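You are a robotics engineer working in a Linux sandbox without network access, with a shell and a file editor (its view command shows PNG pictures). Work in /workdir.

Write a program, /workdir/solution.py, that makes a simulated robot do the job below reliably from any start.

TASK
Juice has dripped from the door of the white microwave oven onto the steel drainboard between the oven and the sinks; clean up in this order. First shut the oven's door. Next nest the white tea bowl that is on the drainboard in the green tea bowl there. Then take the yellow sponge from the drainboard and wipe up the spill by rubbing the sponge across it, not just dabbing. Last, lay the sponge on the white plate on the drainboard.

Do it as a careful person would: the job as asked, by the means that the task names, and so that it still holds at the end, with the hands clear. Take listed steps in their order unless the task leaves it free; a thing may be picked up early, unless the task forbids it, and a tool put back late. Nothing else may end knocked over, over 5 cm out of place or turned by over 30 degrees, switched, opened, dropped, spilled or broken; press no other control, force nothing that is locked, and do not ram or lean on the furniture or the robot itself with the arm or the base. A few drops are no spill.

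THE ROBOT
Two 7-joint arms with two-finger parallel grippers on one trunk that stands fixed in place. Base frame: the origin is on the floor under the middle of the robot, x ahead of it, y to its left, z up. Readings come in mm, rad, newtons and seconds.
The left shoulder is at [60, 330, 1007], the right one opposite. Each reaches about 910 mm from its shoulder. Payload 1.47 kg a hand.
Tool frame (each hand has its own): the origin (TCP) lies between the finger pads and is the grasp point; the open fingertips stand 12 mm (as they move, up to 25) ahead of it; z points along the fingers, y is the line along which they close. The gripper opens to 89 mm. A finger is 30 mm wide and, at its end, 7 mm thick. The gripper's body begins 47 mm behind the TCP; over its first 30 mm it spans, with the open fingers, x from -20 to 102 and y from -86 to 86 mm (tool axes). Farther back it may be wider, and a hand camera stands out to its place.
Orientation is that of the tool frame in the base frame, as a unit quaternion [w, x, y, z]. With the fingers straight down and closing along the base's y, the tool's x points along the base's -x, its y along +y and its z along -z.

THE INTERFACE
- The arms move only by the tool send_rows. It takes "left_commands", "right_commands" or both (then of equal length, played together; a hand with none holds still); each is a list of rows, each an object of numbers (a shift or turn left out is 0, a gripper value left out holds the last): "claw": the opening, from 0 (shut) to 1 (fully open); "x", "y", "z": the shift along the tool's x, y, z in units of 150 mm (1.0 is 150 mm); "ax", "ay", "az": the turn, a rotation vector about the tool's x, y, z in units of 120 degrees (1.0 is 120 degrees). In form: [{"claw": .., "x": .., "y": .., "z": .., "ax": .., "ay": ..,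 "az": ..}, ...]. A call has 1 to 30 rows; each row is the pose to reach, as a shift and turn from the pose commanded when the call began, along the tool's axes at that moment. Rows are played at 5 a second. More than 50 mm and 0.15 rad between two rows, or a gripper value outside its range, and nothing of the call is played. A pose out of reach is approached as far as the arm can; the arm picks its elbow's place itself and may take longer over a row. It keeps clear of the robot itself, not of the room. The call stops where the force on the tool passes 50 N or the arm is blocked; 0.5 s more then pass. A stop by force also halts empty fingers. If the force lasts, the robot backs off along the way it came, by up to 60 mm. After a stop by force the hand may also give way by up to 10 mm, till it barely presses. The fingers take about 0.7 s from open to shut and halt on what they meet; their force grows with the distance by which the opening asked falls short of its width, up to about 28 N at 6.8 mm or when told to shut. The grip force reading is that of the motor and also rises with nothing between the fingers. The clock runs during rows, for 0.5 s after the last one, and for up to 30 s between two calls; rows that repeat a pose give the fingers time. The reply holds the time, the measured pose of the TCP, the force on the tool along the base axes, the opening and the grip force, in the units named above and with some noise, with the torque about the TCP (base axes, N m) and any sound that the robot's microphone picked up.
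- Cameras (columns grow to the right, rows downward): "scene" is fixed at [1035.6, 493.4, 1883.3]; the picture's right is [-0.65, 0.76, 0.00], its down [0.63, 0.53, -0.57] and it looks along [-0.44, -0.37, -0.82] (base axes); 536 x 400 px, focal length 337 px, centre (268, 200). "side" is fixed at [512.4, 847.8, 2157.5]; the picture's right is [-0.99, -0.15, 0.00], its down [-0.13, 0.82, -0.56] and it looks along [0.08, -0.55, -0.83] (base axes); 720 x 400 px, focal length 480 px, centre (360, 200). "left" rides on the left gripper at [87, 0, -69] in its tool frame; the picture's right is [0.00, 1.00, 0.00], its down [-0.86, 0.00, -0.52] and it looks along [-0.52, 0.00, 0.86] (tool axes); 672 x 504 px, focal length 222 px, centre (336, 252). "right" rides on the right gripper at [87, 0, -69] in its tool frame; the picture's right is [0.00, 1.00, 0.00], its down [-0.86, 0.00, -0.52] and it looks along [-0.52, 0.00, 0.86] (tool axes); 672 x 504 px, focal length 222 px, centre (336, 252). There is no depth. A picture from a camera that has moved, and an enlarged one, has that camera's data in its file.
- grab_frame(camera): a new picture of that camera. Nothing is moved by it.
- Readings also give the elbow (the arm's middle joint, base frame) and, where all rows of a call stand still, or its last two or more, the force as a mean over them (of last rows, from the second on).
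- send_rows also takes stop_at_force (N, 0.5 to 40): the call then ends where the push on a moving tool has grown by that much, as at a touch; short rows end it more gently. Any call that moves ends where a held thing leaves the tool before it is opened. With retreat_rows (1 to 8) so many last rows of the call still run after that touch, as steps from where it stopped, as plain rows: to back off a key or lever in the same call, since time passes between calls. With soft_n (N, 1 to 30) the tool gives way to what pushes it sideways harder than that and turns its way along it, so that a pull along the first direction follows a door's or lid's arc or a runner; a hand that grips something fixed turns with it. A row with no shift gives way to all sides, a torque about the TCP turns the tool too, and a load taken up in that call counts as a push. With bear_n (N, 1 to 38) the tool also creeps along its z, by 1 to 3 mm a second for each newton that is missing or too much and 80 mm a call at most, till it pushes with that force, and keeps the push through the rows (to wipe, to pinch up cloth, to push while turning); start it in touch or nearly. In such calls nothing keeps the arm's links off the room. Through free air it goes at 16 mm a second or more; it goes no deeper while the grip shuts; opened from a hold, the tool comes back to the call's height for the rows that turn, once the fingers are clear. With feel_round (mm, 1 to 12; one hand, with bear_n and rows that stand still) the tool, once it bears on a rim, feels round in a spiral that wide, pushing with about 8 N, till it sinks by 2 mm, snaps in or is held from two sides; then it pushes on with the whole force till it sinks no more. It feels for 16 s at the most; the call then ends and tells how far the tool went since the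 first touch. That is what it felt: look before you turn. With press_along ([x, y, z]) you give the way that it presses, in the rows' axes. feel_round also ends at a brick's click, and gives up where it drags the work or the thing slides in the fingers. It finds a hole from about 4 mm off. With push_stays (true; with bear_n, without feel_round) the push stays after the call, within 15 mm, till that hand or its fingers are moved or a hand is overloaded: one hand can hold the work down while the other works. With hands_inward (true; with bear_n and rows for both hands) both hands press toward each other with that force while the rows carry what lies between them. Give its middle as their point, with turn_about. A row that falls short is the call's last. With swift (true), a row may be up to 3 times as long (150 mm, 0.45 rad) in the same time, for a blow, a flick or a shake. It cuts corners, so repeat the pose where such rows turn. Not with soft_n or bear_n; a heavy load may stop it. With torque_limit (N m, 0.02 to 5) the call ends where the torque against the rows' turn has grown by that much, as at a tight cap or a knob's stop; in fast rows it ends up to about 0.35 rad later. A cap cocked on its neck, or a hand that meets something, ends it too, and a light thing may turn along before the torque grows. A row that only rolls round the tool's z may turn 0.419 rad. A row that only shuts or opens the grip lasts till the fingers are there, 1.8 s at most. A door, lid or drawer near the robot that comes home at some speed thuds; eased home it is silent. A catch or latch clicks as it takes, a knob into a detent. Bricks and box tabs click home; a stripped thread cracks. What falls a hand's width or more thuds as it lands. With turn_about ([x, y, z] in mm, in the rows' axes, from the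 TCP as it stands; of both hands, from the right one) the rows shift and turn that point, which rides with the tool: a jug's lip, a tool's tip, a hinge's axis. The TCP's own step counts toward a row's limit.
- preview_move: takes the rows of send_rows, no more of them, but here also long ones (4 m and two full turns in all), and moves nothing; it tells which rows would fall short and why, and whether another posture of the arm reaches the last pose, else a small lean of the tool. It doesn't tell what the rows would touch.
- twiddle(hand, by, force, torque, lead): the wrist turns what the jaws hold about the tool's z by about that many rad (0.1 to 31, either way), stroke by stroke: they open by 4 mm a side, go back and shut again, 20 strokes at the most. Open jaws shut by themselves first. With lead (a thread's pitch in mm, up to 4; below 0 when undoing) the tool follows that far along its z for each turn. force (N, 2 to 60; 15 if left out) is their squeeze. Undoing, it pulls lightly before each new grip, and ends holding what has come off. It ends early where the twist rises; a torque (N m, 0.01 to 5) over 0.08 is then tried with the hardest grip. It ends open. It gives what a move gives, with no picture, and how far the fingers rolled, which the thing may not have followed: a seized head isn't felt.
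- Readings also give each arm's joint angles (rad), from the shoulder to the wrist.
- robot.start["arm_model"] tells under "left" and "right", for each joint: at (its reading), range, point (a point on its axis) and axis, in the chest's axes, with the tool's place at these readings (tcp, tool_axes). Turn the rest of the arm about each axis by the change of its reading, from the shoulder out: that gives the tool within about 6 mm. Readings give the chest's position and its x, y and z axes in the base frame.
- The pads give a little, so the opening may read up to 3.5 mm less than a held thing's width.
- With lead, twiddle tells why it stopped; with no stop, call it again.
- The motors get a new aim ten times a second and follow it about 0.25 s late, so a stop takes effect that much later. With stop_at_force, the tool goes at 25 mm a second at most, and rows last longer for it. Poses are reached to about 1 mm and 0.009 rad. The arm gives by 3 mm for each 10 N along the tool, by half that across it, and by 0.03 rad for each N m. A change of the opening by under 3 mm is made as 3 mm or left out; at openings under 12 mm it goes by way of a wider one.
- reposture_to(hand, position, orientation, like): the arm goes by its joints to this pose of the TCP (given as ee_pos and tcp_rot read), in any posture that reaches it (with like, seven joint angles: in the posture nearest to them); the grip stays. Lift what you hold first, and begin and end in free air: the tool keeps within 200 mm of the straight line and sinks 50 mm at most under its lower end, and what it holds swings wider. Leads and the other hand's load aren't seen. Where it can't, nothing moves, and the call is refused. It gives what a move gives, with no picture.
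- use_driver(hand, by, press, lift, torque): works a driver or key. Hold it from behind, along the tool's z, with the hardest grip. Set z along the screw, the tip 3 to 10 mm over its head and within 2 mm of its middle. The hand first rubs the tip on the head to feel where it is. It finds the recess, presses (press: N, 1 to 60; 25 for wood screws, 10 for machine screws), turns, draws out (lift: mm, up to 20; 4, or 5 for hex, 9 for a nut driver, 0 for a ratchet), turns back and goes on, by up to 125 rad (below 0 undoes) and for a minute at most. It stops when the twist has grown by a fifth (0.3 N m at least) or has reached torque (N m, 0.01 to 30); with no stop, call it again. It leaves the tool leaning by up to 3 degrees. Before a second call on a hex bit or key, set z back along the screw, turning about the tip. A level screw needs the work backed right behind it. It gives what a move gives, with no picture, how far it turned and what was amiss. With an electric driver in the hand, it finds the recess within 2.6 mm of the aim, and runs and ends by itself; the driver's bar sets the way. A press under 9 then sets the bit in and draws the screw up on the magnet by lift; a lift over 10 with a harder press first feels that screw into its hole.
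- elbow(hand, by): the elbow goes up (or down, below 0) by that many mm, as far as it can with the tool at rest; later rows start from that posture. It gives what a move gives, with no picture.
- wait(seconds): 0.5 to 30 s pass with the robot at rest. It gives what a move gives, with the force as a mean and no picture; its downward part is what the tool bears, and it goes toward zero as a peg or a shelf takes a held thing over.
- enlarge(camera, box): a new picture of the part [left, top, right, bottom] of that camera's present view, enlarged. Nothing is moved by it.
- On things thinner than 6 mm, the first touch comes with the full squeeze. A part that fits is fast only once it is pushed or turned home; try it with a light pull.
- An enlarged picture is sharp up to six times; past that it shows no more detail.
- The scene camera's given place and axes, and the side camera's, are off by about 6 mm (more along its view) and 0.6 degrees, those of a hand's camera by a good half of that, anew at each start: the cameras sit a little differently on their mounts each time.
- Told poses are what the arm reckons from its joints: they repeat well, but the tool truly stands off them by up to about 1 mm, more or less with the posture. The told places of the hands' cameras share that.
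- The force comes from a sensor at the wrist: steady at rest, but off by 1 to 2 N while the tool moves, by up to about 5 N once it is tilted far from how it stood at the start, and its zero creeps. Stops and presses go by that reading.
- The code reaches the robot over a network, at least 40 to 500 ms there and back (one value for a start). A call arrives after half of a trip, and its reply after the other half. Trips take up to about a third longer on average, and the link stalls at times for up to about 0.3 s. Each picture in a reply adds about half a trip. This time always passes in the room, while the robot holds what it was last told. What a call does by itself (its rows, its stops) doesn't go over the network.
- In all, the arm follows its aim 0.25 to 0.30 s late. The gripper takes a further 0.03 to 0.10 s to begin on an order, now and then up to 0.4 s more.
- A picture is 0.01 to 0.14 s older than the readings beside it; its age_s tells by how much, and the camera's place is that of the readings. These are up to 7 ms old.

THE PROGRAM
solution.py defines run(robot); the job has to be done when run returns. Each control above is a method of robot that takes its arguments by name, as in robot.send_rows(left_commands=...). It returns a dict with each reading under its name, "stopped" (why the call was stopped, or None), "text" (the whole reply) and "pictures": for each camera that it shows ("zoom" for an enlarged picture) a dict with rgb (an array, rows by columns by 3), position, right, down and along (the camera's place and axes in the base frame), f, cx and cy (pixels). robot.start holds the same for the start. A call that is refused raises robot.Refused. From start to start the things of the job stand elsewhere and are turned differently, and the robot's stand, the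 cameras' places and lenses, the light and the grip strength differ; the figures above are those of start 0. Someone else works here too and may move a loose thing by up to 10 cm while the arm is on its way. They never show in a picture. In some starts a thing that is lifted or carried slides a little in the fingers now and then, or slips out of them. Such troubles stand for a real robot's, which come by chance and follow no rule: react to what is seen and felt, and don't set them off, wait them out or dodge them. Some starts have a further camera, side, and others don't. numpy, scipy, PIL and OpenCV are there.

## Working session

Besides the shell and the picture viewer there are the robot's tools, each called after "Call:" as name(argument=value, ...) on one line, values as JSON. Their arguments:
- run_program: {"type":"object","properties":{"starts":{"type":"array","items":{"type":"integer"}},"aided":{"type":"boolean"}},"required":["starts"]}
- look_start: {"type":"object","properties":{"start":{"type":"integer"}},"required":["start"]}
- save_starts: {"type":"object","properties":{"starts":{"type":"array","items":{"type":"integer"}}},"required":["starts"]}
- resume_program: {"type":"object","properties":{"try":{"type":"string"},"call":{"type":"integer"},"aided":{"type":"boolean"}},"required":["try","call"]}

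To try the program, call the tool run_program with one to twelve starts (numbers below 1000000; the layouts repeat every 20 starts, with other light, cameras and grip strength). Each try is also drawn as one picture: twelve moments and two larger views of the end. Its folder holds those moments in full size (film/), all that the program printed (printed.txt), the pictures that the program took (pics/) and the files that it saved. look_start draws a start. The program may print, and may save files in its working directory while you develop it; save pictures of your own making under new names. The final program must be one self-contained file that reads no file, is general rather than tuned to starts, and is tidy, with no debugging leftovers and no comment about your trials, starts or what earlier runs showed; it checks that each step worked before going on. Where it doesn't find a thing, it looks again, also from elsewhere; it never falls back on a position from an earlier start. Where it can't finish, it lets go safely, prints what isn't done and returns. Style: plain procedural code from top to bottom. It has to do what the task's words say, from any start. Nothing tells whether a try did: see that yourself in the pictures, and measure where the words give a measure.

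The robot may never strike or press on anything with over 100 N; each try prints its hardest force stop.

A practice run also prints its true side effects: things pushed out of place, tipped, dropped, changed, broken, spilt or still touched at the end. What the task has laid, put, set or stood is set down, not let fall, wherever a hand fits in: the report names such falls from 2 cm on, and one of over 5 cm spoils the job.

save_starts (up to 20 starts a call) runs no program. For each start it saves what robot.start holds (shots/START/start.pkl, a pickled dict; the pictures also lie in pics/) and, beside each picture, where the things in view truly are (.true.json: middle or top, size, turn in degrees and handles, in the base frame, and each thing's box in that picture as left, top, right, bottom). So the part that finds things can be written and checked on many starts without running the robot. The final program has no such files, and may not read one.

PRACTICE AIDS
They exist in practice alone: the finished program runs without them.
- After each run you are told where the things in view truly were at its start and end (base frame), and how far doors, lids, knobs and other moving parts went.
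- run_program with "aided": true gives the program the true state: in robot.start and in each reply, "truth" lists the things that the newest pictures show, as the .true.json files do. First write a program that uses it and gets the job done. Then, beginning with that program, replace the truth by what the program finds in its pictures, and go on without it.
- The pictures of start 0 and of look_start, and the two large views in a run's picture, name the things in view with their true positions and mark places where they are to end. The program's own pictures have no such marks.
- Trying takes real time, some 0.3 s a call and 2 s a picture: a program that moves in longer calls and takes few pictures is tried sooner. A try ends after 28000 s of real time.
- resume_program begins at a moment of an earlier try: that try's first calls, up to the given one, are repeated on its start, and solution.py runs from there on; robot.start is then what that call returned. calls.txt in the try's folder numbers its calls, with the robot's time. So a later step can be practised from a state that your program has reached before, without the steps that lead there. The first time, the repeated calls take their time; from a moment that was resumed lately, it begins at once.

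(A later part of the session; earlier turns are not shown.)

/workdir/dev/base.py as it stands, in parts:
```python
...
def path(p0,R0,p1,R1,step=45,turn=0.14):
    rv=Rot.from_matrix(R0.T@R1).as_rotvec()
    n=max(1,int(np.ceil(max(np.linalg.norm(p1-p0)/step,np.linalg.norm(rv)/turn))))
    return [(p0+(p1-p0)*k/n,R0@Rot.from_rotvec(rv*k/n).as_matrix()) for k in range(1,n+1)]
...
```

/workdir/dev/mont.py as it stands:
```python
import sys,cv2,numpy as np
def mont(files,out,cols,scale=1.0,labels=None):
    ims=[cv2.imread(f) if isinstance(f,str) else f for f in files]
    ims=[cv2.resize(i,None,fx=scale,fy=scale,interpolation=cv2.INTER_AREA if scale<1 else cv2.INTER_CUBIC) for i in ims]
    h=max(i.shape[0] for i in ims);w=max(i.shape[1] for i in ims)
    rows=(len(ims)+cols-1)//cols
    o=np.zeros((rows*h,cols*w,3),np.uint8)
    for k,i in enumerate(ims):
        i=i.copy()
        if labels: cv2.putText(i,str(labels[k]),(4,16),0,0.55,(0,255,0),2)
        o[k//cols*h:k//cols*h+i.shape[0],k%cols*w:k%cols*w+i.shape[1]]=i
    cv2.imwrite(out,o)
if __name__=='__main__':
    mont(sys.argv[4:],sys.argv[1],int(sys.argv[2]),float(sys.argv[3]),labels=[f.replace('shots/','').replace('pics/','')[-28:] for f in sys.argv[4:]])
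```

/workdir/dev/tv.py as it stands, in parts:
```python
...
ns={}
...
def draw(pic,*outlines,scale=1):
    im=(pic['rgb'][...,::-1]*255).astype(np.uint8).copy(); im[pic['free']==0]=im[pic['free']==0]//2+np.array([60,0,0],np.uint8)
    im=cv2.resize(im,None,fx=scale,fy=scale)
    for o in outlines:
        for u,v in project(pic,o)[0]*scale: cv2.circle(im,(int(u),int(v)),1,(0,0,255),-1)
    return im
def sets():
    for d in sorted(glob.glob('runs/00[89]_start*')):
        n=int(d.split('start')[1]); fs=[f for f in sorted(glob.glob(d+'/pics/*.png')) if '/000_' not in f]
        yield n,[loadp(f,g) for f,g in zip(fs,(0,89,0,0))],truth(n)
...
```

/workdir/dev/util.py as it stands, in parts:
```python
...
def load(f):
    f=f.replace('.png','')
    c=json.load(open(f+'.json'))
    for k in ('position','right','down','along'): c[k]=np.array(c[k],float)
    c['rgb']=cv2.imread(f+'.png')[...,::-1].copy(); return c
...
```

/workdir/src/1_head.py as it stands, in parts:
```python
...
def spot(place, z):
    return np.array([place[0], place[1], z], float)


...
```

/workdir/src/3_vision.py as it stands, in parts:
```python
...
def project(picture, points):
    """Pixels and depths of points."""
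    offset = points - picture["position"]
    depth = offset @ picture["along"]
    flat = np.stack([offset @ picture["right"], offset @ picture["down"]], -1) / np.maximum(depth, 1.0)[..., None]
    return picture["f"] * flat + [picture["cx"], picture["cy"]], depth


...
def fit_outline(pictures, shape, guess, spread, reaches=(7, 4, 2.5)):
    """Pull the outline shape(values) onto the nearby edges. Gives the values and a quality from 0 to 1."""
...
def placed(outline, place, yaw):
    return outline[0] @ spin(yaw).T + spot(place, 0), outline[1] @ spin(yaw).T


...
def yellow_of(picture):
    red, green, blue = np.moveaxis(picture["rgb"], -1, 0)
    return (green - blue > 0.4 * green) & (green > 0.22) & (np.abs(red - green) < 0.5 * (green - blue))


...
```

```bash
cd /workdir; cat src/3_vision.py
```

```text
# ---------------------------------------------------------------- pictures

def project(picture, points):
    """Pixels and depths of points."""
    offset = points - picture["position"]
    depth = offset @ picture["along"]
    flat = np.stack([offset @ picture["right"], offset @ picture["down"]], -1) / np.maximum(depth, 1.0)[..., None]
    return picture["f"] * flat + [picture["cx"], picture["cy"]], depth


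def unproject(picture, pixels, z):
    """Where the rays through these pixels meet the height z."""
    flat = (np.asarray(pixels, float) - [picture["cx"], picture["cy"]]) / picture["f"]
    rays = picture["along"] + flat[..., :1] * picture["right"] + flat[..., 1:] * picture["down"]
    return picture["position"] + rays * (z - picture["position"][2]) / np.minimum(rays[..., 2:], -1e-3)


def sample(image, pixels):
    """The image's values at these pixels; zero outside it."""
    column, row = np.floor(pixels[..., 0]).astype(int), np.floor(pixels[..., 1]).astype(int)
    inside = (column >= 0) & (column < image.shape[1]) & (row >= 0) & (row < image.shape[0])
    values = image[row * inside, column * inside]
    return values * inside.reshape(inside.shape + (1,) * (image.ndim - 2))


def hide(picture, points):
    """Leave out of the picture what a convex solid with these corners covers."""
    pixels, depth = project(picture, points)
    if (depth > 5).all():
        cv2.fillConvexPoly(picture["free"], cv2.convexHull(np.round(pixels).astype(np.int32)), 0)


def prepare(picture, pose, gap):
    """Add to a hand camera's picture its colours, its edges and the part that the gripper leaves free."""
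    rgb = cv2.GaussianBlur(np.asarray(picture["rgb"], np.float32) / 255, (0, 0), 0.9)
    light = rgb.mean(-1)
    middling = (light > 0.15) & (light < 0.85)
    rgb = np.clip(rgb / np.median(rgb[middling] / light[middling, None], axis=0), 0, 1)  # without the colour cast
    lab = cv2.cvtColor(rgb, cv2.COLOR_RGB2Lab)
    detail = lab - 0.7 * cv2.GaussianBlur(lab, (0, 0), 5)
    slope = np.stack([cv2.Sobel(detail, cv2.CV_32F, 1, 0), cv2.Sobel(detail, cv2.CV_32F, 0, 1)], -1) / 8
    channel = np.linalg.norm(slope, axis=-1).argmax(-1)
    slope = np.take_along_axis(slope, channel[..., None, None], 2)[:, :, 0]
    picture = dict(picture, rgb=rgb, lab=lab, slope=slope, free=np.zeros(lab.shape[:2], np.uint8))
    picture["free"][2:-2, 2:-2] = 1

    position, axes = pose
    half, tip = gap / 2, fingertip(gap)
    finger = lattice([-19, 19], [half - 4, half + 12], [tip + 4, tip - 40])
    root = lattice([-19, 19], [half - 4, half + 22], [tip - 28, tip - 60])
    links = np.vstack([lattice([-19, 19], [half - 4, half + 20], [tip - 48]), lattice([-19, 19], [0, 88], [-72])])
    for part in (finger, root, links):
        for side in (1, -1):
            hide(picture, position + (part * [1, side, 1]) @ axes.T)
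    picture["free"][int(picture["cy"] + 0.77 * picture["f"]):] = 0

    steps = (slope * 40).astype(np.int16)
    edges = cv2.Canny(steps[..., 0].copy(), steps[..., 1].copy(), 36, 80, L2gradient=True) > 0
    way = np.degrees(np.arctan2(slope[..., 1], slope[..., 0]))
    picture["edge_distance"] = np.stack([
        ndimage.distance_transform_edt(~(edges & (np.abs((way - 22.5 * k + 90) % 180 - 90) < 22)))
        for k in range(8)], -1).astype(np.float32)
    return picture


def outline_in(picture, points, tangents):
    """An outline's pixels, its normals in the picture, the size of a pixel there and what of it is in view."""
    pixels, depth = project(picture, points)
    step = project(picture, points + tangents)[0] - pixels
    normals = step[..., ::-1] * [-1, 1] / (np.linalg.norm(step, axis=-1, keepdims=True) + 1e-9)
    return pixels, normals, depth / picture["f"], (sample(picture["free"], pixels) > 0) & (depth > 20)


def edge_match(pictures, points, tangents, slack, in_view=0.4):
    """How well outlines lie on the pictures' edges, from 0 to 1, with slack in mm."""
    hits, seen = 0.0, 0.0
    for picture in pictures:
        pixels, normals, scale, visible = outline_in(picture, points, tangents)
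        way = np.round(np.degrees(np.arctan2(normals[..., 1], normals[..., 0])) / 22.5).astype(int) % 8
        column, row = (pixels[..., 0] * visible).astype(int), (pixels[..., 1] * visible).astype(int)
        miss = picture["edge_distance"][row, column, way] / np.maximum(slack / np.maximum(scale, 0.01), 2.5)
        hits += (np.clip(1 - miss ** 2, 0, 1) * visible).sum(-1)
        seen += visible.sum(-1)
    return hits / np.maximum(seen, in_view * points.shape[-2])


def best_shifts(pictures, outline, shifts, slack):
    """The edge match of an outline at each of many shifts."""
    points, tangents = outline
    return np.concatenate([edge_match(pictures, shifts[k:k + 2000, None] + points, tangents, slack)
                           for k in range(0, len(shifts), 2000)])


def nearest_edges(picture, outline, reach):
    """For the points of an outline, the strongest edge within reach (mm) across it."""
    pixels, normals, scale, visible = outline_in(picture, *outline)
    steps = np.linspace(-1, 1, 25)
    offsets = np.maximum(reach / np.maximum(scale, 0.01), 2.5)[:, None] * steps
    probes = pixels[:, None] + offsets[..., None] * normals[:, None]
    where = [probes[..., 1] - 0.5, probes[..., 0] - 0.5]
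    slope = np.stack([ndimage.map_coordinates(picture["slope"][..., k], where, order=1) for k in (0, 1)], -1)
    across = np.abs((slope * normals[:, None]).sum(-1))
    across *= (across > 0.85 * np.linalg.norm(slope, axis=-1)) * (1 - 0.5 * steps ** 2)
    best = np.arange(len(pixels)), across.argmax(1)
    found = visible & (across[best] > 0.7) & (np.abs(steps[best[1]]) < 1)
    close = np.exp(-0.5 * (offsets[best] / np.maximum(1.2 / np.maximum(scale, 0.01), 1.0)) ** 2)
    return {"picture": picture, "found": found, "pixels": probes[best][found], "normals": normals[found],
            "hits": (close * found).sum(), "seen": visible.sum()}


def fit_outline(pictures, shape, guess, spread, reaches=(7, 4, 2.5)):
    """Pull the outline shape(values) onto the nearby edges. Gives the values and a quality from 0 to 1."""
    guess = np.array(guess, float)
    values = guess
    for reach in reaches:
        targets = [nearest_edges(picture, shape(values), reach) for picture in pictures]

        def misses(trial):
            points = shape(trial)[0]
            gaps = [((project(t["picture"], points[t["found"]])[0] - t["pixels"]) * t["normals"]).sum(-1)
                    for t in targets]
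            return np.concatenate(gaps + [(trial - guess) / spread])

        values = optimize.least_squares(misses, values, loss="soft_l1", f_scale=0.7, x_scale=spread).x
    outline = shape(values)
    targets = [nearest_edges(picture, outline, 3.5) for picture in pictures]
    return values, sum(t["hits"] for t in targets) / max(sum(t["seen"] for t in targets), 0.4 * len(outline[0]))


# ---------------------------------------------------------------- finding the oven

def line_outline(lines):
    """Points every 12 mm along level lines at the oven's top, with their tangents."""
    points, tangents = [], []
    for start, end in np.array(lines, float):
        length = np.linalg.norm(end - start)
        count = max(2, round(length / 12))
        points += [spot(start + (end - start) * (k + 0.5) / count, OVEN_TOP_Z) for k in range(count)]
        tangents += [spot((end - start) / length, 0)] * count
    return np.array(points), np.array(tangents)


OVEN_BODY = line_outline([((30, 0), (OVEN_DEPTH, 0)), ((0, -OVEN_WIDTH), (OVEN_DEPTH, -OVEN_WIDTH)),
                          ((30, 0), (30, -OVEN_WIDTH)), ((0, -DOOR_WIDTH - 3), (0, -OVEN_WIDTH))])
OVEN_DOOR = line_outline([((0, 0), (0, -DOOR_WIDTH)), ((DOOR_THICKNESS, 0), (DOOR_THICKNESS, -DOOR_WIDTH)),
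                          ((0, -DOOR_WIDTH), (DOOR_THICKNESS, -DOOR_WIDTH)), ((0, 0), (DOOR_THICKNESS, 0))])


def placed(outline, place, yaw):
    return outline[0] @ spin(yaw).T + spot(place, 0), outline[1] @ spin(yaw).T


def oven_outline(oven):
    """The top edges of an oven given as hinge x, hinge y, yaw, the door's opening and the top's rise."""
    body, door = placed(OVEN_BODY, oven, oven[2]), placed(OVEN_DOOR, oven, oven[2] - oven[3])
    return np.vstack([body[0], door[0]]) + oven[4] * UP, np.vstack([body[1], door[1]])


def find_oven(picture):
    """The oven as a plain white top with the right edges, and the door along its own edges; else None."""
    plain_white = (picture["lab"][..., 0] > 45) & (np.hypot(picture["lab"][..., 1], picture["lab"][..., 2]) < 25)
    plain_white = plain_white & (picture["edge_distance"].min(-1) > 2) & (picture["free"] > 0)
    top = lattice(np.linspace(55, 190, 4), np.linspace(-30, 30 - OVEN_WIDTH, 8), [OVEN_TOP_Z])
    places = lattice(np.arange(540, 900, 7), np.arange(-600, 300, 7), [0])
    guesses = []
    for yaw in np.arange(-15, 16, 2.5):
        shifts = places[sample(plain_white, project(picture, places[:, None] + top @ spin(yaw).T)[0]).mean(1) > 0.6]
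        if len(shifts):
            match = best_shifts([picture], placed(OVEN_BODY, (0, 0), yaw), shifts, 9.0)
            guesses += [(match[k], *shifts[k, :2], yaw) for k in np.argsort(-match)[:4]]
    fits = []
    for _, *body in sorted(guesses, reverse=True)[:8]:
        body = fit_outline([picture], lambda v: placed(OVEN_BODY, v, v[2]), body, [20, 20, 5])[0]
        opening = max(np.arange(0, 100, 0.5),
                      key=lambda a: edge_match([picture], *placed(OVEN_DOOR, body, body[2] - a), 6.0))
        oven, quality = fit_outline([picture], oven_outline, [*body, opening, 0], [20, 20, 5, 5, 4])
        door = [part[len(OVEN_BODY[0]):] for part in oven_outline(oven)]
        if quality > 0.5 and edge_match([picture], *door, 4.0, in_view=0.8) > 0.4:
            fits.append((quality, oven))
    print("DBG oven", [(np.round(f[1], 1), round(f[0], 2)) for f in sorted(fits, key=lambda fit: -fit[0])[:1]])
    return max(fits, key=lambda fit: fit[0])[1] if fits else None


def board_bounds(oven):
    """The lowest and highest x and y of the clear part of the drainboard."""
    return oven[:2] + BOARD_FROM_HINGE


# ---------------------------------------------------------------- finding bowls and the plate

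def rim_axes(rim):
    """The axes of a rim given as x, y, z and, if it leans, its turns about x and y."""
    return Rotation.from_rotvec([*rim[3:], 0], degrees=True).as_matrix() if len(rim) > 3 else np.eye(3)


def rim_outline(rim, radius, count=72):
    angles, axes = np.linspace(0, 360, count, endpoint=False), rim_axes(rim)
    return np.asarray(rim[:3]) + radius * towards(angles) @ axes.T, towards(angles + 90) @ axes.T


def fit_rim(pictures, guess, radius, spread, reaches=(7, 4, 2.5)):
    return fit_outline(pictures, lambda rim: rim_outline(rim, radius), guess, spread, reaches)


def find_rims(pictures, radius, heights, bounds, least_quality=0.55):
    """The level rims of this radius within the bounds, at about one of the heights, the clearest first."""
    shifts = lattice(np.arange(bounds[0][0], bounds[1][0], 5), np.arange(bounds[0][1], bounds[1][1], 5), heights)
    match = best_shifts(pictures, rim_outline((0, 0, 0), radius, 32), shifts, 7.0)
    fits = []
    while match.max() > 0.55 and len(fits) < 18:
        guess = shifts[match.argmax()]
        match[np.linalg.norm(shifts - guess, axis=1) < 11] = 0
        match[(apart(shifts, guess) < 25) & (shifts[:, 2] == guess[2])] = 0
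        fits.append(fit_rim(pictures, guess, radius, [20, 20, 8 if len(pictures) > 1 else 0.05]))
    rims = []
    for rim, quality in sorted(fits, key=lambda fit: -fit[1]):
        if quality > least_quality and all(apart(rim, other) > radius for other in rims):
            print("DBG rim", radius, np.round(rim, 1), round(quality, 2))
            rims.append(rim)
    return rims


def hide_bowl(picture, rim):
    axes, ways = rim_axes(rim), towards(np.arange(0, 360, 15.0))
    rings = [(radius + 4) * ways - drop * UP for radius, drop in ((BOWL_RADIUS, -2), (46, 25), (28, BOWL_HEIGHT))]
    hide(picture, rim[:3] + np.vstack(rings) @ axes.T)


def greenness(pictures, rim):
    """How green the outer wall under a rim is, about 0 for a white one; None if too little of it is in view."""
    ways = towards(np.arange(0, 360, 5.0))
    shape = np.vstack([radius * ways - drop * UP for radius, drop in ((52, 11), (50, 16), (48, 21), (45, 26))])
    normals = np.tile(0.88 * ways - 0.47 * UP, (4, 1))
    colours = []
    for picture in pictures:
        wall = fit_rim([picture], rim[:3], BOWL_RADIUS, [4, 4, 4])[0] + shape
        view = picture["position"] - wall
        pixels, depth = project(picture, wall)
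        facing = (normals * view).sum(-1) > 0.2 * np.linalg.norm(view, axis=-1)
        colours.append(sample(picture["rgb"], pixels[facing & (depth > 20) & (sample(picture["free"], pixels) > 0)]))
    colours = np.vstack(colours)
    if len(colours) < 25:
        return None
    red, green, blue = (colours / (colours.mean(1, keepdims=True) + 0.02)).T
    return float(np.percentile(green - np.maximum(red, blue), 75))


# ---------------------------------------------------------------- finding the sponge and the spill

def sponge_corners(centre, axes, margin=0.0):
    """The corners of the sponge's bevelled block."""
    half, signs = SPONGE_SIZE / 2 + margin, lattice([-1, 1], [-1, 1], [-1, 1])
    return centre + np.vstack([signs * (half - bevel) for bevel in 3.0 * (1 - np.eye(3))]) @ axes.T


def yellow_of(picture):
    red, green, blue = np.moveaxis(picture["rgb"], -1, 0)
    return (green - blue > 0.4 * green) & (green > 0.22) & (np.abs(red - green) < 0.5 * (green - blue))


def sponge_outline(picture, bounds):
    """The largest yellow patch over the board: its middle, and how far it reaches in the directions not cut off."""
    yellow = ndimage.binary_opening(yellow_of(picture) & (picture["free"] > 0), iterations=2)
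    labels, count = ndimage.label(yellow)
    best_area, best = 1500.0, None
    for label in range(1, count + 1):
        pixels = np.argwhere(labels == label)[:, ::-1] + 0.5
        middle = unproject(picture, pixels.mean(0), BOARD_Z + 25)
        area = len(pixels) * (project(picture, middle)[1] / picture["f"]) ** 2
        if area > best_area and (middle[:2] > bounds[0] - 20).all() and (middle[:2] < bounds[1] + 20).all():
            best_area, best = area, (middle, pixels)
    if best is None:
        return None
    middle, pixels = best
    ways = towards(np.arange(0, 360, 10.0))[:, :2]
    reach = pixels @ ways.T
    whole = sample(ndimage.binary_erosion(picture["free"], iterations=4), pixels[reach.argmax(0)])
    return {"picture": picture, "middle": middle, "ways": ways[whole], "reach": reach.max(0)[whole] + 0.3}


def find_sponge(pictures, bounds, floor=BOARD_Z):
    """The sponge's centre and axes (length, width, thickness): lying flat if that fits, else any way. Or None."""
    views = [view for view in (sponge_outline(picture, bounds) for picture in pictures) if view]
    views = [view for view in views if len(view["ways"]) >= 22]
    if not views:
        return None
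    middle = np.mean([view["middle"] for view in views], axis=0)

    def axes_of(values):
        return Rotation.from_euler("ZYX", values[3:], degrees=True).as_matrix()

    def misses(values):
        corners, gaps = sponge_corners(values[:3], axes_of(values)), []
        for view in views:
            pixels, depth = project(view["picture"], corners)
            gaps.append(((pixels @ view["ways"].T).max(0) - view["reach"]) * depth.mean() / view["picture"]["f"])
        return np.concatenate(gaps)

    def best_fit(rolls, slack):
        spread, fits = np.array([100, 100, slack, 100, slack, slack]), []
        for yaw, roll in lattice(np.arange(0, 180, 30), rolls):
            guess = np.array([*middle[:2], floor + SPONGE_SIZE[1 if roll == 90 else 2] / 2, yaw, 0, roll])
            fit = optimize.least_squares(lambda v: np.concatenate([misses(v), (v - guess) / spread]), guess, max_nfev=25)
            fits.append((float(np.sqrt(np.mean(misses(fit.x) ** 2))), fit.x))
        return min(fits, key=lambda fit: fit[0])

    error, values = best_fit([0], 0.05)
    print("DBG sponge", np.round(values, 1), round(error, 2), [len(view["ways"]) for view in views])
    if error > 3.0 and len(views) > 1:
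        free_error, free_values = best_fit([-40, 0, 40, 90], 5.0)
        print("DBG sponge free", np.round(free_values, 1), round(free_error, 2))
        if free_error < 0.7 * error:
            error, values = free_error, free_values
    return {"centre": values[:3], "axes": axes_of(values)} if error < 4.5 else None


def juice_in(picture, places):
    """For places on the board: whether each shows juice, and whether it is in view and free of glare."""
    pixels, depth = project(picture, places)
    red, green, blue = sample(picture["rgb"], pixels).T
    visible = (sample(picture["free"], pixels) > 0) & (depth > 20)
    warmth = (red - blue) / (red + 0.05)
    orange = (red - green > 0.25 * (red - blue)) & (red - green < 0.8 * (red - blue))
    return visible & orange & (warmth > np.where(red > 0.85, 0.1, 0.2)), visible & (blue < 0.9)


def find_spill(picture, bounds, cell=2.0):
    """The patches of juice on the board, each as an array of places, the largest first."""
    xs, ys = np.arange(bounds[0][0], bounds[1][0], cell), np.arange(bounds[0][1], bounds[1][1], cell)
    places = lattice(xs, ys, [BOARD_Z])
    labels, count = ndimage.label(juice_in(picture, places)[0].reshape(len(xs), len(ys)))
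    patches = [places[labels.ravel() == label] for label in range(1, count + 1)]
    return sorted((patch for patch in patches if len(patch) >= 3), key=len, reverse=True)
```

```bash
cd /workdir; cat dev/base.py; echo ------; cat dev/tv.py; echo -----; cat dev/util.py
```

```text
import numpy as np, cv2, pickle
from scipy.spatial.transform import Rotation as Rot
UP=np.array([0,0,1.0])
state={}
def note(r):
    state.clear(); state.update(r); return r
def pose(hand):
    w,x,y,z=state[hand+'_tcp_rot']
    return np.array(state[hand+'_ee_pos'],float), Rot.from_quat([x,y,z,w]).as_matrix()
def aim(heading,tilt,roll=0.0):
    """tool pointing along heading (deg), tilt (deg) off straight down, camera on top; then rolled about its z"""
    base=np.diag([1.0,-1.0,-1.0])
    return Rot.from_euler('ZY',[heading,-tilt],degrees=True).as_matrix()@base@Rot.from_euler('z',roll,degrees=True).as_matrix()
def path(p0,R0,p1,R1,step=45,turn=0.14):
    rv=Rot.from_matrix(R0.T@R1).as_rotvec()
    n=max(1,int(np.ceil(max(np.linalg.norm(p1-p0)/step,np.linalg.norm(rv)/turn))))
    return [(p0+(p1-p0)*k/n,R0@Rot.from_rotvec(rv*k/n).as_matrix()) for k in range(1,n+1)]
def rows(hand,poses,claw=None):
    p0,R0=pose(hand); out=[]
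    for p,R in poses:
        d=R0.T@(p-p0)/150; a=Rot.from_matrix(R0.T@R).as_rotvec()/np.radians(120)
        r=dict(zip(('x','y','z','ax','ay','az'),map(float,[*d,*a])))
        if claw is not None: r['claw']=float(claw)
        out.append(r)
    return out
def go(robot,hand,*targets,claw=None,step=45,turn=0.14,**kw):
    p,R=pose(hand); poses=[]
    for q,S in targets:
        q=np.array(q,float); poses+=path(p,R,q,S,step,turn); p,R=q,S
    while poses:
        n=0; R0=pose(hand)[1]
        while n<min(30,len(poses)) and Rot.from_matrix(R0.T@poses[n][1]).magnitude()<2.0: n+=1
        r=note(robot.send_rows(**{hand+'_commands':rows(hand,poses[:n],claw)},**kw))
        poses=poses[n:]
        if r['stopped']: break
    return r
def grip(robot,hand,claw,n=2):
    return note(robot.send_rows(**{hand+'_commands':[{'claw':float(claw)}]*n}))
def show(tag,hand):
    print(tag,'t',state['clock'],state[hand+'_ee_pos'],'F',state[hand+'_contact_force'],'gap',state[hand+'_finger_gap'],state[hand+'_grasp_force'],'q',state[hand+'_joint angles'],'el',state[hand+'_elbow'],'stop',state['stopped'],list(state.get('pictures',{})))
def proj(c,P):
    d=np.asarray(P,float)-c['position']; z=d@c['along']
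    return np.stack([c['cx']+c['f']*(d@c['right'])/z,c['cy']+c['f']*(d@c['down'])/z],-1)
def tip(gap): return 12+np.sqrt(55**2-(35.465-(89-gap)/2)**2)-42.04
def unit(deg): return np.array([np.cos(np.radians(deg)),np.sin(np.radians(deg)),0])
def extra():
    return [l for l in state['text'].split('\n') if not l.startswith(('left_','right_','chest','clock','left joints','right joints'))]
def tr(name):
    return [{k:v for k,v in t.items() if k in('centre','yaw','tilt','now','corners','top_z')} for t in state.get('truth',[]) if t['name']==name]
------
import sys,json,glob,time,pickle; sys.path.insert(0,'dev')
import util, numpy as np, cv2
from mont import mont
ns={}
exec(open('src/1_head.py').read()+open('src/3_vision.py').read(),ns); globals().update(ns)
CAM=np.array([[0,1,0],[-.8557,0,-.5175],[-.5175,0,.8557]])
def loadp(f,gap=0):
    c=util.load(f); C=np.array([c['right'],c['down'],c['along']]); R=C.T@CAM
    p=c['position']-R@np.array([87,0,-69.]); return prepare(c,(p,R),gap)
def truth(n):
    th={}
    for f in sorted(glob.glob(f'shots/{n%20}/pics/*.true.json')):
        for t in json.load(open(f))['things']: th.setdefault(t['name'],{})[tuple(t['centre'])]=t
    return {k:list(v.values()) for k,v in th.items()}
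def draw(pic,*outlines,scale=1):
    im=(pic['rgb'][...,::-1]*255).astype(np.uint8).copy(); im[pic['free']==0]=im[pic['free']==0]//2+np.array([60,0,0],np.uint8)
    im=cv2.resize(im,None,fx=scale,fy=scale)
    for o in outlines:
        for u,v in project(pic,o)[0]*scale: cv2.circle(im,(int(u),int(v)),1,(0,0,255),-1)
    return im
def sets():
    for d in sorted(glob.glob('runs/00[89]_start*')):
        n=int(d.split('start')[1]); fs=[f for f in sorted(glob.glob(d+'/pics/*.png')) if '/000_' not in f]
        yield n,[loadp(f,g) for f,g in zip(fs,(0,89,0,0))],truth(n)
if __name__=='__main__':
    import io,contextlib; ims=[]
    for n,(r,low,a,b),T in sets():
        buf=io.StringIO()
        with contextlib.redirect_stdout(buf):
            o=find_oven(r); B=board_bounds(o)
            rims=find_rims([a,b],BOWL_RADIUS,[903,915,927],B+[[-20,-20],[20,20]])
            pl=find_rims([a,b],PLATE_RADIUS,[878],B); sp=find_sponge([a,b],B)
        L=buf.getvalue().split('\n'); q=[l.split()[-1] for l in L if 'rim' in l]
        pv=T['microwave door'][0]['pivot']; tb=[x['centre'] for x in T['tea bowl']]
        print(n,'oven',(o-[pv[0],pv[1],0,30,0]).round(1),L[0][-8:-3],q,[l for l in L if 'sponge' in l][0][-14:],(sp['centre']-T['sponge'][0]['centre']).round(),round(heading_of(sp['axes'][:,0])))
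        print('    ',[(list((x-min(tb,key=lambda c:apart(c,x))-[0,0,26]).round().astype(int).tolist()),round(greenness([low,a],x),2)) for x in rims],(pl[0]-T['plate'][0]['centre']-[0,0,14]).round(),end=' ')
        for p in (a,b,r):
            for x in rims: hide_bowl(p,x)
            hide(p,rim_outline(pl[0],PLATE_RADIUS+8)[0])
            S=find_spill(p,B); print([len(x) for x in S][:3],end=' ')
        S=find_spill(b,B)[0]; print((S.min(0)[:2]-o[:2]).round(),(S.max(0)[:2]-o[:2]).round())
-----
import json,cv2,numpy as np,pickle,glob
def load(f):
    f=f.replace('.png','')
    c=json.load(open(f+'.json'))
    for k in ('position','right','down','along'): c[k]=np.array(c[k],float)
    c['rgb']=cv2.imread(f+'.png')[...,::-1].copy(); return c
def ray(c,u,v):
    d=c['along']+(u-c['cx'])/c['f']*c['right']+(v-c['cy'])/c['f']*c['down']; return d/np.linalg.norm(d)
def onp(c,u,v,val,ax=2):
    d=ray(c,u,v); return c['position']+d*(val-c['position'][ax])/d[ax]
def tri(*obs):
    A=0;b=0
    for c,u,v in obs:
        d=ray(c,u,v);M=np.eye(3)-np.outer(d,d);A=A+M;b=b+M@c['position']
    return np.linalg.solve(A,b)
def proj(c,P):
    d=np.asarray(P,float)-c['position']; z=d@c['along']
    return np.stack([c['cx']+c['f']*(d@c['right'])/z,c['cy']+c['f']*(d@c['down'])/z],-1)
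np.set_printoptions(precision=1,suppress=True,linewidth=160)
```

```bash
cd /workdir; cat dev/e3.py; echo -----; cat dev/e4.py; echo -----; cat dev/e5.py; echo ----; cat dev/e6.py; echo; cat dev/mont.py
```

```text
def run(robot):
    note(robot.start)
    H=np.array([724,-97,1050.])
    def door(a,off=0):
        R=aim(-a*0.5,55)
        c=H+unit(-90-a)*315-unit(-a)*off
        return c-R@np.array([15,0,24.5]),R
    go(robot,'right',([400,-450,1250],aim(-90,0)),([450,-350,1250],aim(0,20)),([480,-330,1150],aim(-15,50)),door(30,30),claw=0); show('e','right')
    for a in (25,15,10,9,8,7.5,7,6.5,6,5,4,3,2,1,0,-.5,-1):
        go(robot,'right',door(a),stop_at_force=15,step=10); print(a,state['right_ee_pos'],state['right_contact_force'],extra(),tr('microwave door'))
        if a in (10,8,7,6,4): print([t['now'] for t in robot.grab_frame(camera='right')['truth'] if 'door' in t['name']])
    robot.grab_frame(camera='right')
    go(robot,'right',door(0,40),([520,-300,1250],aim(0,35)))
    g=robot.grab_frame(camera='right'); print([t for t in g['truth'] if 'door' in t['name']])
    go(robot,'right',([400,-500,1250],aim(0,20)))
    W=np.array([573,16,903.]);G=np.array([888,230,903.])
    def hold(c,hd,depth=20,tilt=22):
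        R=aim(hd,tilt,-90)
        return c-unit(hd)*54+R[:,2]*(depth-24.5),R
    p,R=hold(W,-25)
    go(robot,'left',([430,200,1200],aim(-90,0)),([450,200,1200],aim(0,20)))
    go(robot,'left',(p-R[:,2]*60+UP*60,R),(p-R[:,2]*50,R),claw=0.35); show('pre','left')
    robot.grab_frame(camera='left')
    go(robot,'left',(p,R),stop_at_force=5); show('down','left')
    grip(robot,'left',0); show('grip','left')
    robot.grab_frame(camera='left')
    go(robot,'left',(p+UP*70,R),step=15); show('lift','left'); note(robot.wait(seconds=.5)); show('w','left'); print(state['left_ft_torque'])
    g=robot.grab_frame(camera='left'); print([t for t in g['truth'] if 'bowl' in t['name']])
    q,S=hold(G,-7)
    go(robot,'left',(q+UP*70,S),step=25); show('over','left')
    g=robot.grab_frame(camera='left'); print([t for t in g['truth'] if 'bowl' in t['name']])
    go(robot,'left',(q+UP*12,S),stop_at_force=3,step=4); show('touch','left')
    g=robot.grab_frame(camera='left'); print([t for t in g['truth'] if 'bowl' in t['name']])
    p,R=pose('left')
    go(robot,'left',(p+UP*2,R))
    grip(robot,'left',0.2); show('open','left'); print(extra())
    go(robot,'left',(p-R[:,2]*50,R),step=10); show('away','left')
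    g=robot.grab_frame(camera='left'); print([t for t in g['truth'] if 'bowl' in t['name']])
    go(robot,'left',([750,350,1050],aim(0,40))); show('away','left')
    g=robot.grab_frame(camera='left')
-----
def sp(robot,tag):
    g=robot.grab_frame(camera='left')
    t=[t for t in g['truth'] if t['name']=='sponge']
    if not t: print(tag,'unseen'); return
    t=t[0]; c=np.array(t['corners']); d=c[3]-c[0]+c[2]-c[1]
    print(tag,t['centre'],'yaw %.0f'%np.degrees(np.arctan2(d[1],d[0])),t['top_z'],c[:,2],'|',state['left_ee_pos'],state['left_contact_force'],state['left_finger_gap'],state['left_grasp_force'],state['stopped'])
    return np.array(t['centre']),np.degrees(np.arctan2(d[1],d[0]))
def run(robot):
    note(robot.start)
    go(robot,'left',([430,200,1200],aim(-90,0)),([450,200,1200],aim(0,20)),([800,420,1000],aim(0,45)),claw=.5)
    c,a=sp(robot,'start')
    def at(x,y,z,hd,tilt=45,gap=45):
        R=aim(hd,tilt); return np.array([x,y,z])-R@np.array([-15,0,tip(gap)]),R
    go(robot,'left',at(880,420,895,0))
    for z in (886,883,880,877):
        go(robot,'left',at(880,420,z,0),step=3,stop_at_force=6); sp(robot,f'press {z}')
    go(robot,'left',at(850,420,877,0),step=5); sp(robot,'drag')
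    go(robot,'left',at(850,420,877,-30),step=5,turn=.05); sp(robot,'twist')
    go(robot,'left',at(850,420,910,-30),step=5); sp(robot,'up')
    go(robot,'left',at(850,420,910,25))
    go(robot,'left',at(850,420,879,25),step=4); sp(robot,'press')
    go(robot,'left',at(850,420,879,-30),step=5,turn=.05); sp(robot,'twist')
    go(robot,'left',at(850,420,930,-30),step=5); c,a=sp(robot,'up')
-----
def sp(robot,tag):
    g=robot.grab_frame(camera='left')
    t=[t for t in g['truth'] if t['name']=='sponge'][0]
    print(tag,t['centre'],t['top_z'],'|',state['left_ee_pos'],state['left_contact_force'],state['left_finger_gap'],state['left_grasp_force'],extra())
def run(robot):
    note(robot.start)
    def at(x,y,z,hd,tilt=40,gap=45):
        R=aim(hd,tilt); return np.array([x,y,z])-R@np.array([-15,0,tip(gap)]),R
    go(robot,'left',at(840,420,920,13),claw=1)
    go(robot,'left',at(847,420,861,13),step=10); sp(robot,'down')
    for g in (55,50,45,40):
        grip(robot,'left',g/89); sp(robot,f'grip {g}')
    go(robot,'left',at(847,420,960,13),step=15); sp(robot,'lift')
    go(robot,'left',at(680,80,960,-25),step=30); sp(robot,'over')
    go(robot,'left',at(690,120,870,-25),step=20)
    for z in (864,861,858,855):
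        go(robot,'left',at(690,120,z,-25),step=3,stop_at_force=10); sp(robot,f'press {z}')
    go(robot,'left',at(690,120,858,-25))
    go(robot,'left',at(690,70,858,-25),step=8); sp(robot,'mid')
    go(robot,'left',at(700,10,858,-25),step=8); sp(robot,'end')
    go(robot,'left',at(690,100,960,-25),step=15); sp(robot,'up')
    go(robot,'left',at(640,100,1000,-25),step=15); sp(robot,'up')
----
def run(robot):
    note(robot.start)
    for hand,y in (('right',-450),('left',200)):
        p,R=pose(hand); s=-90 if (state[hand+'_joint angles'][6]>0)==(hand=='right') else 90
        if hand=='left':
            go(robot,'left',([400,140,1120],aim(0,20,180)),([430,120,1050],aim(0,42,180)))
            robot.grab_frame(camera='left')
            go(robot,'left',([400,140,1120],aim(0,20,180)))
        go(robot,hand,([400,y,1220],aim(s,0)),([440,y,1220],aim(0,20)),claw=0)
        if hand=='right':
            go(robot,'right',([500,-330,1250],aim(0,38)))
            robot.grab_frame(camera='right')
            go(robot,'right',([400,-450,1220],aim(0,20)))
    go(robot,'left',([450,100,1100],aim(0,55))); robot.grab_frame(camera='left')
    go(robot,'left',([530,280,1180],aim(0,38))); robot.grab_frame(camera='left')

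import sys,cv2,numpy as np
def mont(files,out,cols,scale=1.0,labels=None):
    ims=[cv2.imread(f) if isinstance(f,str) else f for f in files]
    ims=[cv2.resize(i,None,fx=scale,fy=scale,interpolation=cv2.INTER_AREA if scale<1 else cv2.INTER_CUBIC) for i in ims]
    h=max(i.shape[0] for i in ims);w=max(i.shape[1] for i in ims)
    rows=(len(ims)+cols-1)//cols
    o=np.zeros((rows*h,cols*w,3),np.uint8)
    for k,i in enumerate(ims):
        i=i.copy()
        if labels: cv2.putText(i,str(labels[k]),(4,16),0,0.55,(0,255,0),2)
        o[k//cols*h:k//cols*h+i.shape[0],k%cols*w:k%cols*w+i.shape[1]]=i
    cv2.imwrite(out,o)
if __name__=='__main__':
    mont(sys.argv[4:],sys.argv[1],int(sys.argv[2]),float(sys.argv[3]),labels=[f.replace('shots/','').replace('pics/','')[-28:] for f in sys.argv[4:]])
```

View /workdir/start0/pics/000_side.png

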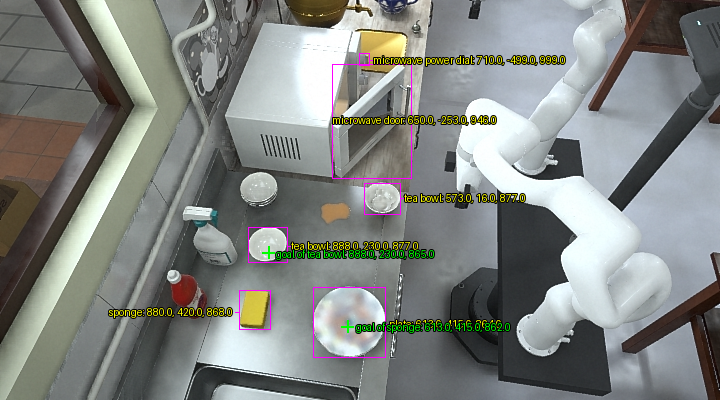

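```bash
cd /workdir; python3 - <<'E'
import sys; sys.path.insert(0,'dev')
import json,glob,pickle,numpy as np
for n in range(20):
    th={}
    for f in sorted(glob.glob(f'shots/{n}/pics/*.true.json')):
        for t in json.load(open(f))['things']: th.setdefault(t['name'],{})[tuple(t['centre'])]=t
    s=pickle.load(open(f'shots/{n}/start.pkl','rb'))
    pv=list(th['microwave door'].values())[0]['pivot']
    tb=[c for c in th['tea bowl'] if 860<c[2]<880]
    print(n,'hinge',np.round(pv[:2]).astype(int),'bowls',[tuple(int(x) for x in c) for c in tb],'plate',[tuple(int(x) for x in c[:2]) for c in th['plate']],'L',np.round(s['left_ee_pos']).astype(int),round(s['left_joint angles'][6],1),'R',np.round(s['right_ee_pos']).astype(int),round(s['right_joint angles'][6],1),list(s['pictures']))
print(th.keys())
print(s['arm_model']['left'])
E
```

```text
0 hinge [724 -97] bowls [(573, 16, 877), (888, 230, 877)] plate [(613, 415)] L [ 366  140 1174] -2.4 R [ 352 -604 1177] 2.4 ['scene', 'right', 'left', 'side']
1 hinge [ 724 -147] bowls [(705, 185, 877), (886, 190, 877)] plate [(593, 388)] L [ 416  204 1105] -2.4 R [ 345 -611 1108] 2.4 ['scene', 'right', 'left', 'side']
2 hinge [ 724 -197] bowls [(539, -65, 877), (830, 110, 877)] plate [(679, 356)] L [ 377  107 1123] -2.5 R [ 312 -642 1171] 2.3 ['scene', 'right', 'left', 'side']
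3 hinge [ 724 -247] bowls [(582, -114, 877), (780, 96, 877)] plate [(623, 329)] L [ 381   93 1081] -2.5 R [ 292 -657 1084] 2.2 ['scene', 'right', 'left', 'side']
4 hinge [ 724 -147] bowls [(570, -10, 877), (830, 160, 877)] plate [(617, 459)] L [ 377  108 1184] -2.5 R [ 336 -620 1165] 2.4 ['scene', 'right', 'left', 'side']
5 hinge [ 724 -197] bowls [(661, 132, 877), (830, 110, 877)] plate [(635, 366)] L [ 364  141 1161] -2.4 R [ 324 -631 1158] 2.4 ['scene', 'right', 'left', 'side']
6 hinge [724 -97] bowls [(591, 155, 877), (807, 297, 877)] plate [(621, 423)] L [ 365  143 1117] -2.5 R [ 450 -668 1059] 2.4 ['scene', 'right', 'left', 'side']
7 hinge [724 -97] bowls [(614, 175, 877), (893, 223, 877)] plate [(696, 468)] L [ 340  194 1127] -2.4 R [ 449 -669 1059] 2.4 ['scene', 'right', 'left', 'side']
8 hinge [ 724 -197] bowls [(597, 80, 877), (799, 94, 877)] plate [(659, 351)] L [ 366  138 1120] -2.5 R [ 318 -636 1110] 2.3 ['scene', 'right', 'left', 'side']
9 hinge [ 724 -147] bowls [(537, 171, 877), (714, 188, 877)] plate [(603, 409)] L [ 375  113 1137] -2.5 R [ 344 -612 1132] 2.4 ['scene', 'right', 'left', 'side']
10 hinge [ 724 -147] bowls [(593, 137, 877), (757, 213, 877)] plate [(618, 433)] L [ 353  170 1143] -2.3 R [ 345 -611 1102] 2.4 ['scene', 'right', 'left', 'side']
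11 hinge [ 724 -197] bowls [(552, 13, 877), (773, 89, 877)] plate [(630, 281)] L [ 377  106 1165] -2.5 R [ 310 -643 1148] 2.3 ['scene', 'right', 'left', 'side']
12 hinge [ 724 -147] bowls [(570, 131, 877), (789, 134, 877)] plate [(611, 430)] L [ 363  148 1106] -2.5 R [ 341 -616 1108] 2.4 ['scene', 'right', 'left', 'side']
13 hinge [ 724 -147] bowls [(568, 84, 877), (830, 160, 877)] plate [(617, 276)] L [ 378  102 1096] -2.5 R [ 332 -624 1151] 2.4 ['scene', 'right', 'left', 'side']
14 hinge [724 -97] bowls [(578, 181, 877), (830, 210, 877)] plate [(634, 434)] L [ 369  133 1117] -2.4 R [ 359 -595 1113] 2.4 ['scene', 'right', 'left', 'side']
15 hinge [ 724 -147] bowls [(649, 137, 877), (830, 160, 877)] plate [(620, 412)] L [ 372  119 1172] -2.5 R [ 342 -615 1112] 2.4 ['scene', 'right', 'left', 'side']
16 hinge [ 724 -197] bowls [(568, -88, 877), (886, 180, 877)] plate [(604, 335)] L [ 383   84 1098] -2.5 R [ 374 -273 1132] -2.4 ['scene', 'right', 'left', 'side']
17 hinge [ 724 -147] bowls [(578, 122, 877), (846, 226, 877)] plate [(614, 393)] L [ 374  113 1188] -2.5 R [ 344 -614 1141] 2.4 ['scene', 'right', 'left', 'side']
18 hinge [ 724 -147] bowls [(562, 20, 877), (728, 160, 877)] plate [(700, 368)] L [ 379  100 1130] -2.5 R [ 333 -623 1168] 2.4 ['scene', 'right', 'left', 'side']
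19 hinge [ 724 -147] bowls [(575, 83, 877), (792, 154, 877)] plate [(636, 420)] L [ 424  185 1080] -2.6 R [ 339 -617 1115] 2.4 ['scene', 'right', 'left', 'side']
dict_keys(['microwave door', 'tea bowl', 'sponge', 'plate', 'microwave power dial', 'microwave timer dial'])
{'at': [1.11876, -0.37385, -0.60441, 2.01306, -0.21066, 1.44286, -2.56912], 'range': [[-3.05433, 3.05433], [-2.02458, 2.05949], [-3.05433, 3.05433], [-0.05236, 3.15905], [-3.05433, 3.05433], [-1.65806, 3.10669], [-3.05433, 3.05433]], 'point': [[60.0, 330.0, 0.0], [60.0, 330.0, 0.0], [13.2, 426.3, 272.8], [57.7, 403.1, 288.5], [359.7, 226.9, 320.3], [359.7, 226.9, 320.3], [423.6, 185.6, 223.3]], 'axis': [[0.0, 0.0, -1.0], [0.8995, 0.4369, 0.0], [0.1596, -0.3286, -0.9309], [0.5091, 0.8353, -0.2076], [-0.8327, 0.539, 0.1268], [0.5434, 0.8395, -0.0001], [-0.0005, 0.0005, 1.0]], 'slides': [False, False, False, False, False, False, False], 'tcp': [423.7, 185.5, 73.5], 'tool_axes': [[-1.0, 0.002, -0.0005], [0.002, 1.0, -0.0005], [0.0005, -0.0005, -1.0]]}
```

```bash
cd /workdir; cat > dev/t.py <<'E'
import sys; sys.path.insert(0,'dev')
from tv import *
import tv,io,contextlib
S=list(sets())
# oven: fit dims with true hinge
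def outline(v):
    top,W,D,dw,th,dx,dy=v
    ns['OVEN_TOP_Z']=top
    return None
res=[]
for n,(r,low,a,b),T in S:
    pv=T['microwave door'][0]['pivot']
    def lo(lines,top):
        P=[];Tn=[]
        for (s,e),c in lines:
            s=np.array(s,float);e=np.array(e,float)
            P+=[spot(s+(e-s)*(k+.5)/c,top) for k in range(c)];Tn+=[spot((e-s)/np.linalg.norm(e-s),0)]*c
        return np.array(P),np.array(Tn)
    def shape(v):
        top,W,dw,th,bx,y0=v
        B=lo([(((30,y0),(320,y0)),24),(((0,-W),(320,-W)),26),(((bx,0),(bx,-W)),36),(((0,-dw-3),(0,-W)),8)],top)
        D=lo([(((0,0),(0,-dw)),28),(((th,0),(th,-dw)),28),(((0,-dw),(th,-dw)),2)],top)
        B=placed(B,pv,0);D=placed(D,pv,-30)
        return np.vstack([B[0],D[0]]),np.vstack([B[1],D[1]])
    v,q=fit_outline([r],shape,[1074,448,343,28,30,0],[10]*6,(9,6,4,2.5)); res.append(v); print(n,v,round(q,2),pv)
print(np.mean(res,0),np.std(res,0))
for n,(r,low,a,b),T in S:
    if n==26:
        ims=[]
        for p in (a,b):
            im=draw(p); m=ndimage.binary_opening(yellow_of(p)&(p['free']>0),iterations=2)
            c=project(p,np.array(T['sponge'][0]['centre'],float))[0].astype(int)
            sl=np.s_[max(0,c[1]-60):c[1]+60,max(0,c[0]-80):c[0]+80]
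            im2=im.copy(); im2[m]=(255,0,255); ims+=[im[sl],im2[sl]]
        mont(ims,'dev/m1.png',4,2)
E
python3 dev/t.py; python3 -c "
import pickle;s=pickle.load(open('shots/0/start.pkl','rb'));print(s['arm_model']['right']['axis'][6],s['arm_model']['left']['axis'][6],s.keys())"
```

```text
23 [1069.9  462.4  343.4   27.8   32.4    1.1] 0.93 [724.0, -247.0, 940.0]
36 [1064.4  457.   343.4   27.2   33.     4.9] 0.95 [724.0, -197.0, 940.0]
21 [1075.8  453.7  342.5   26.9   28.7   -0.5] 0.88 [724.0, -147.0, 940.0]
22 [1071.5  461.5  344.9   27.5   31.8    2.5] 0.94 [724.0, -197.0, 940.0]
25 [1066.8  454.4  339.3   27.8   32.1    1.7] 0.87 [724.0, -197.0, 940.0]
26 [1074.9  456.2  340.8   27.    32.2    4.4] 0.9 [724.0, -97.0, 940.0]
27 [1069.1  458.9  343.    27.8   32.4    1.6] 0.89 [724.0, -97.0, 940.0]
29 [1070.2  461.8  343.6   27.    35.3    9.5] 0.89 [724.0, -147.0, 940.0]
31 [1074.2  464.7  347.2   29.    32.1   -2. ] 0.77 [724.0, -197.0, 940.0]
38 [1071.2  460.4  342.    28.2   33.7    4.3] 0.83 [724.0, -147.0, 940.0]
[1070.8  459.1  343.    27.6   32.4    2.8] [3.4 3.5 2.  0.6 1.6 3.1]
[0.0007, 0.0007, -1.0] [-0.0014, 0.0016, 1.0] dict_keys(['stopped', 'text', 'clock', 'left_ee_pos', 'left_tcp_rot', 'left_contact_force', 'left_ft_torque', 'left_finger_gap', 'left_grasp_force', 'left_joint angles', 'left_elbow', 'right_ee_pos', 'right_tcp_rot', 'right_contact_force', 'right_ft_torque', 'right_finger_gap', 'right_grasp_force', 'right_joint angles', 'right_elbow', 'chest position', 'chest axes', 'pictures', 'arm_model'])
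```

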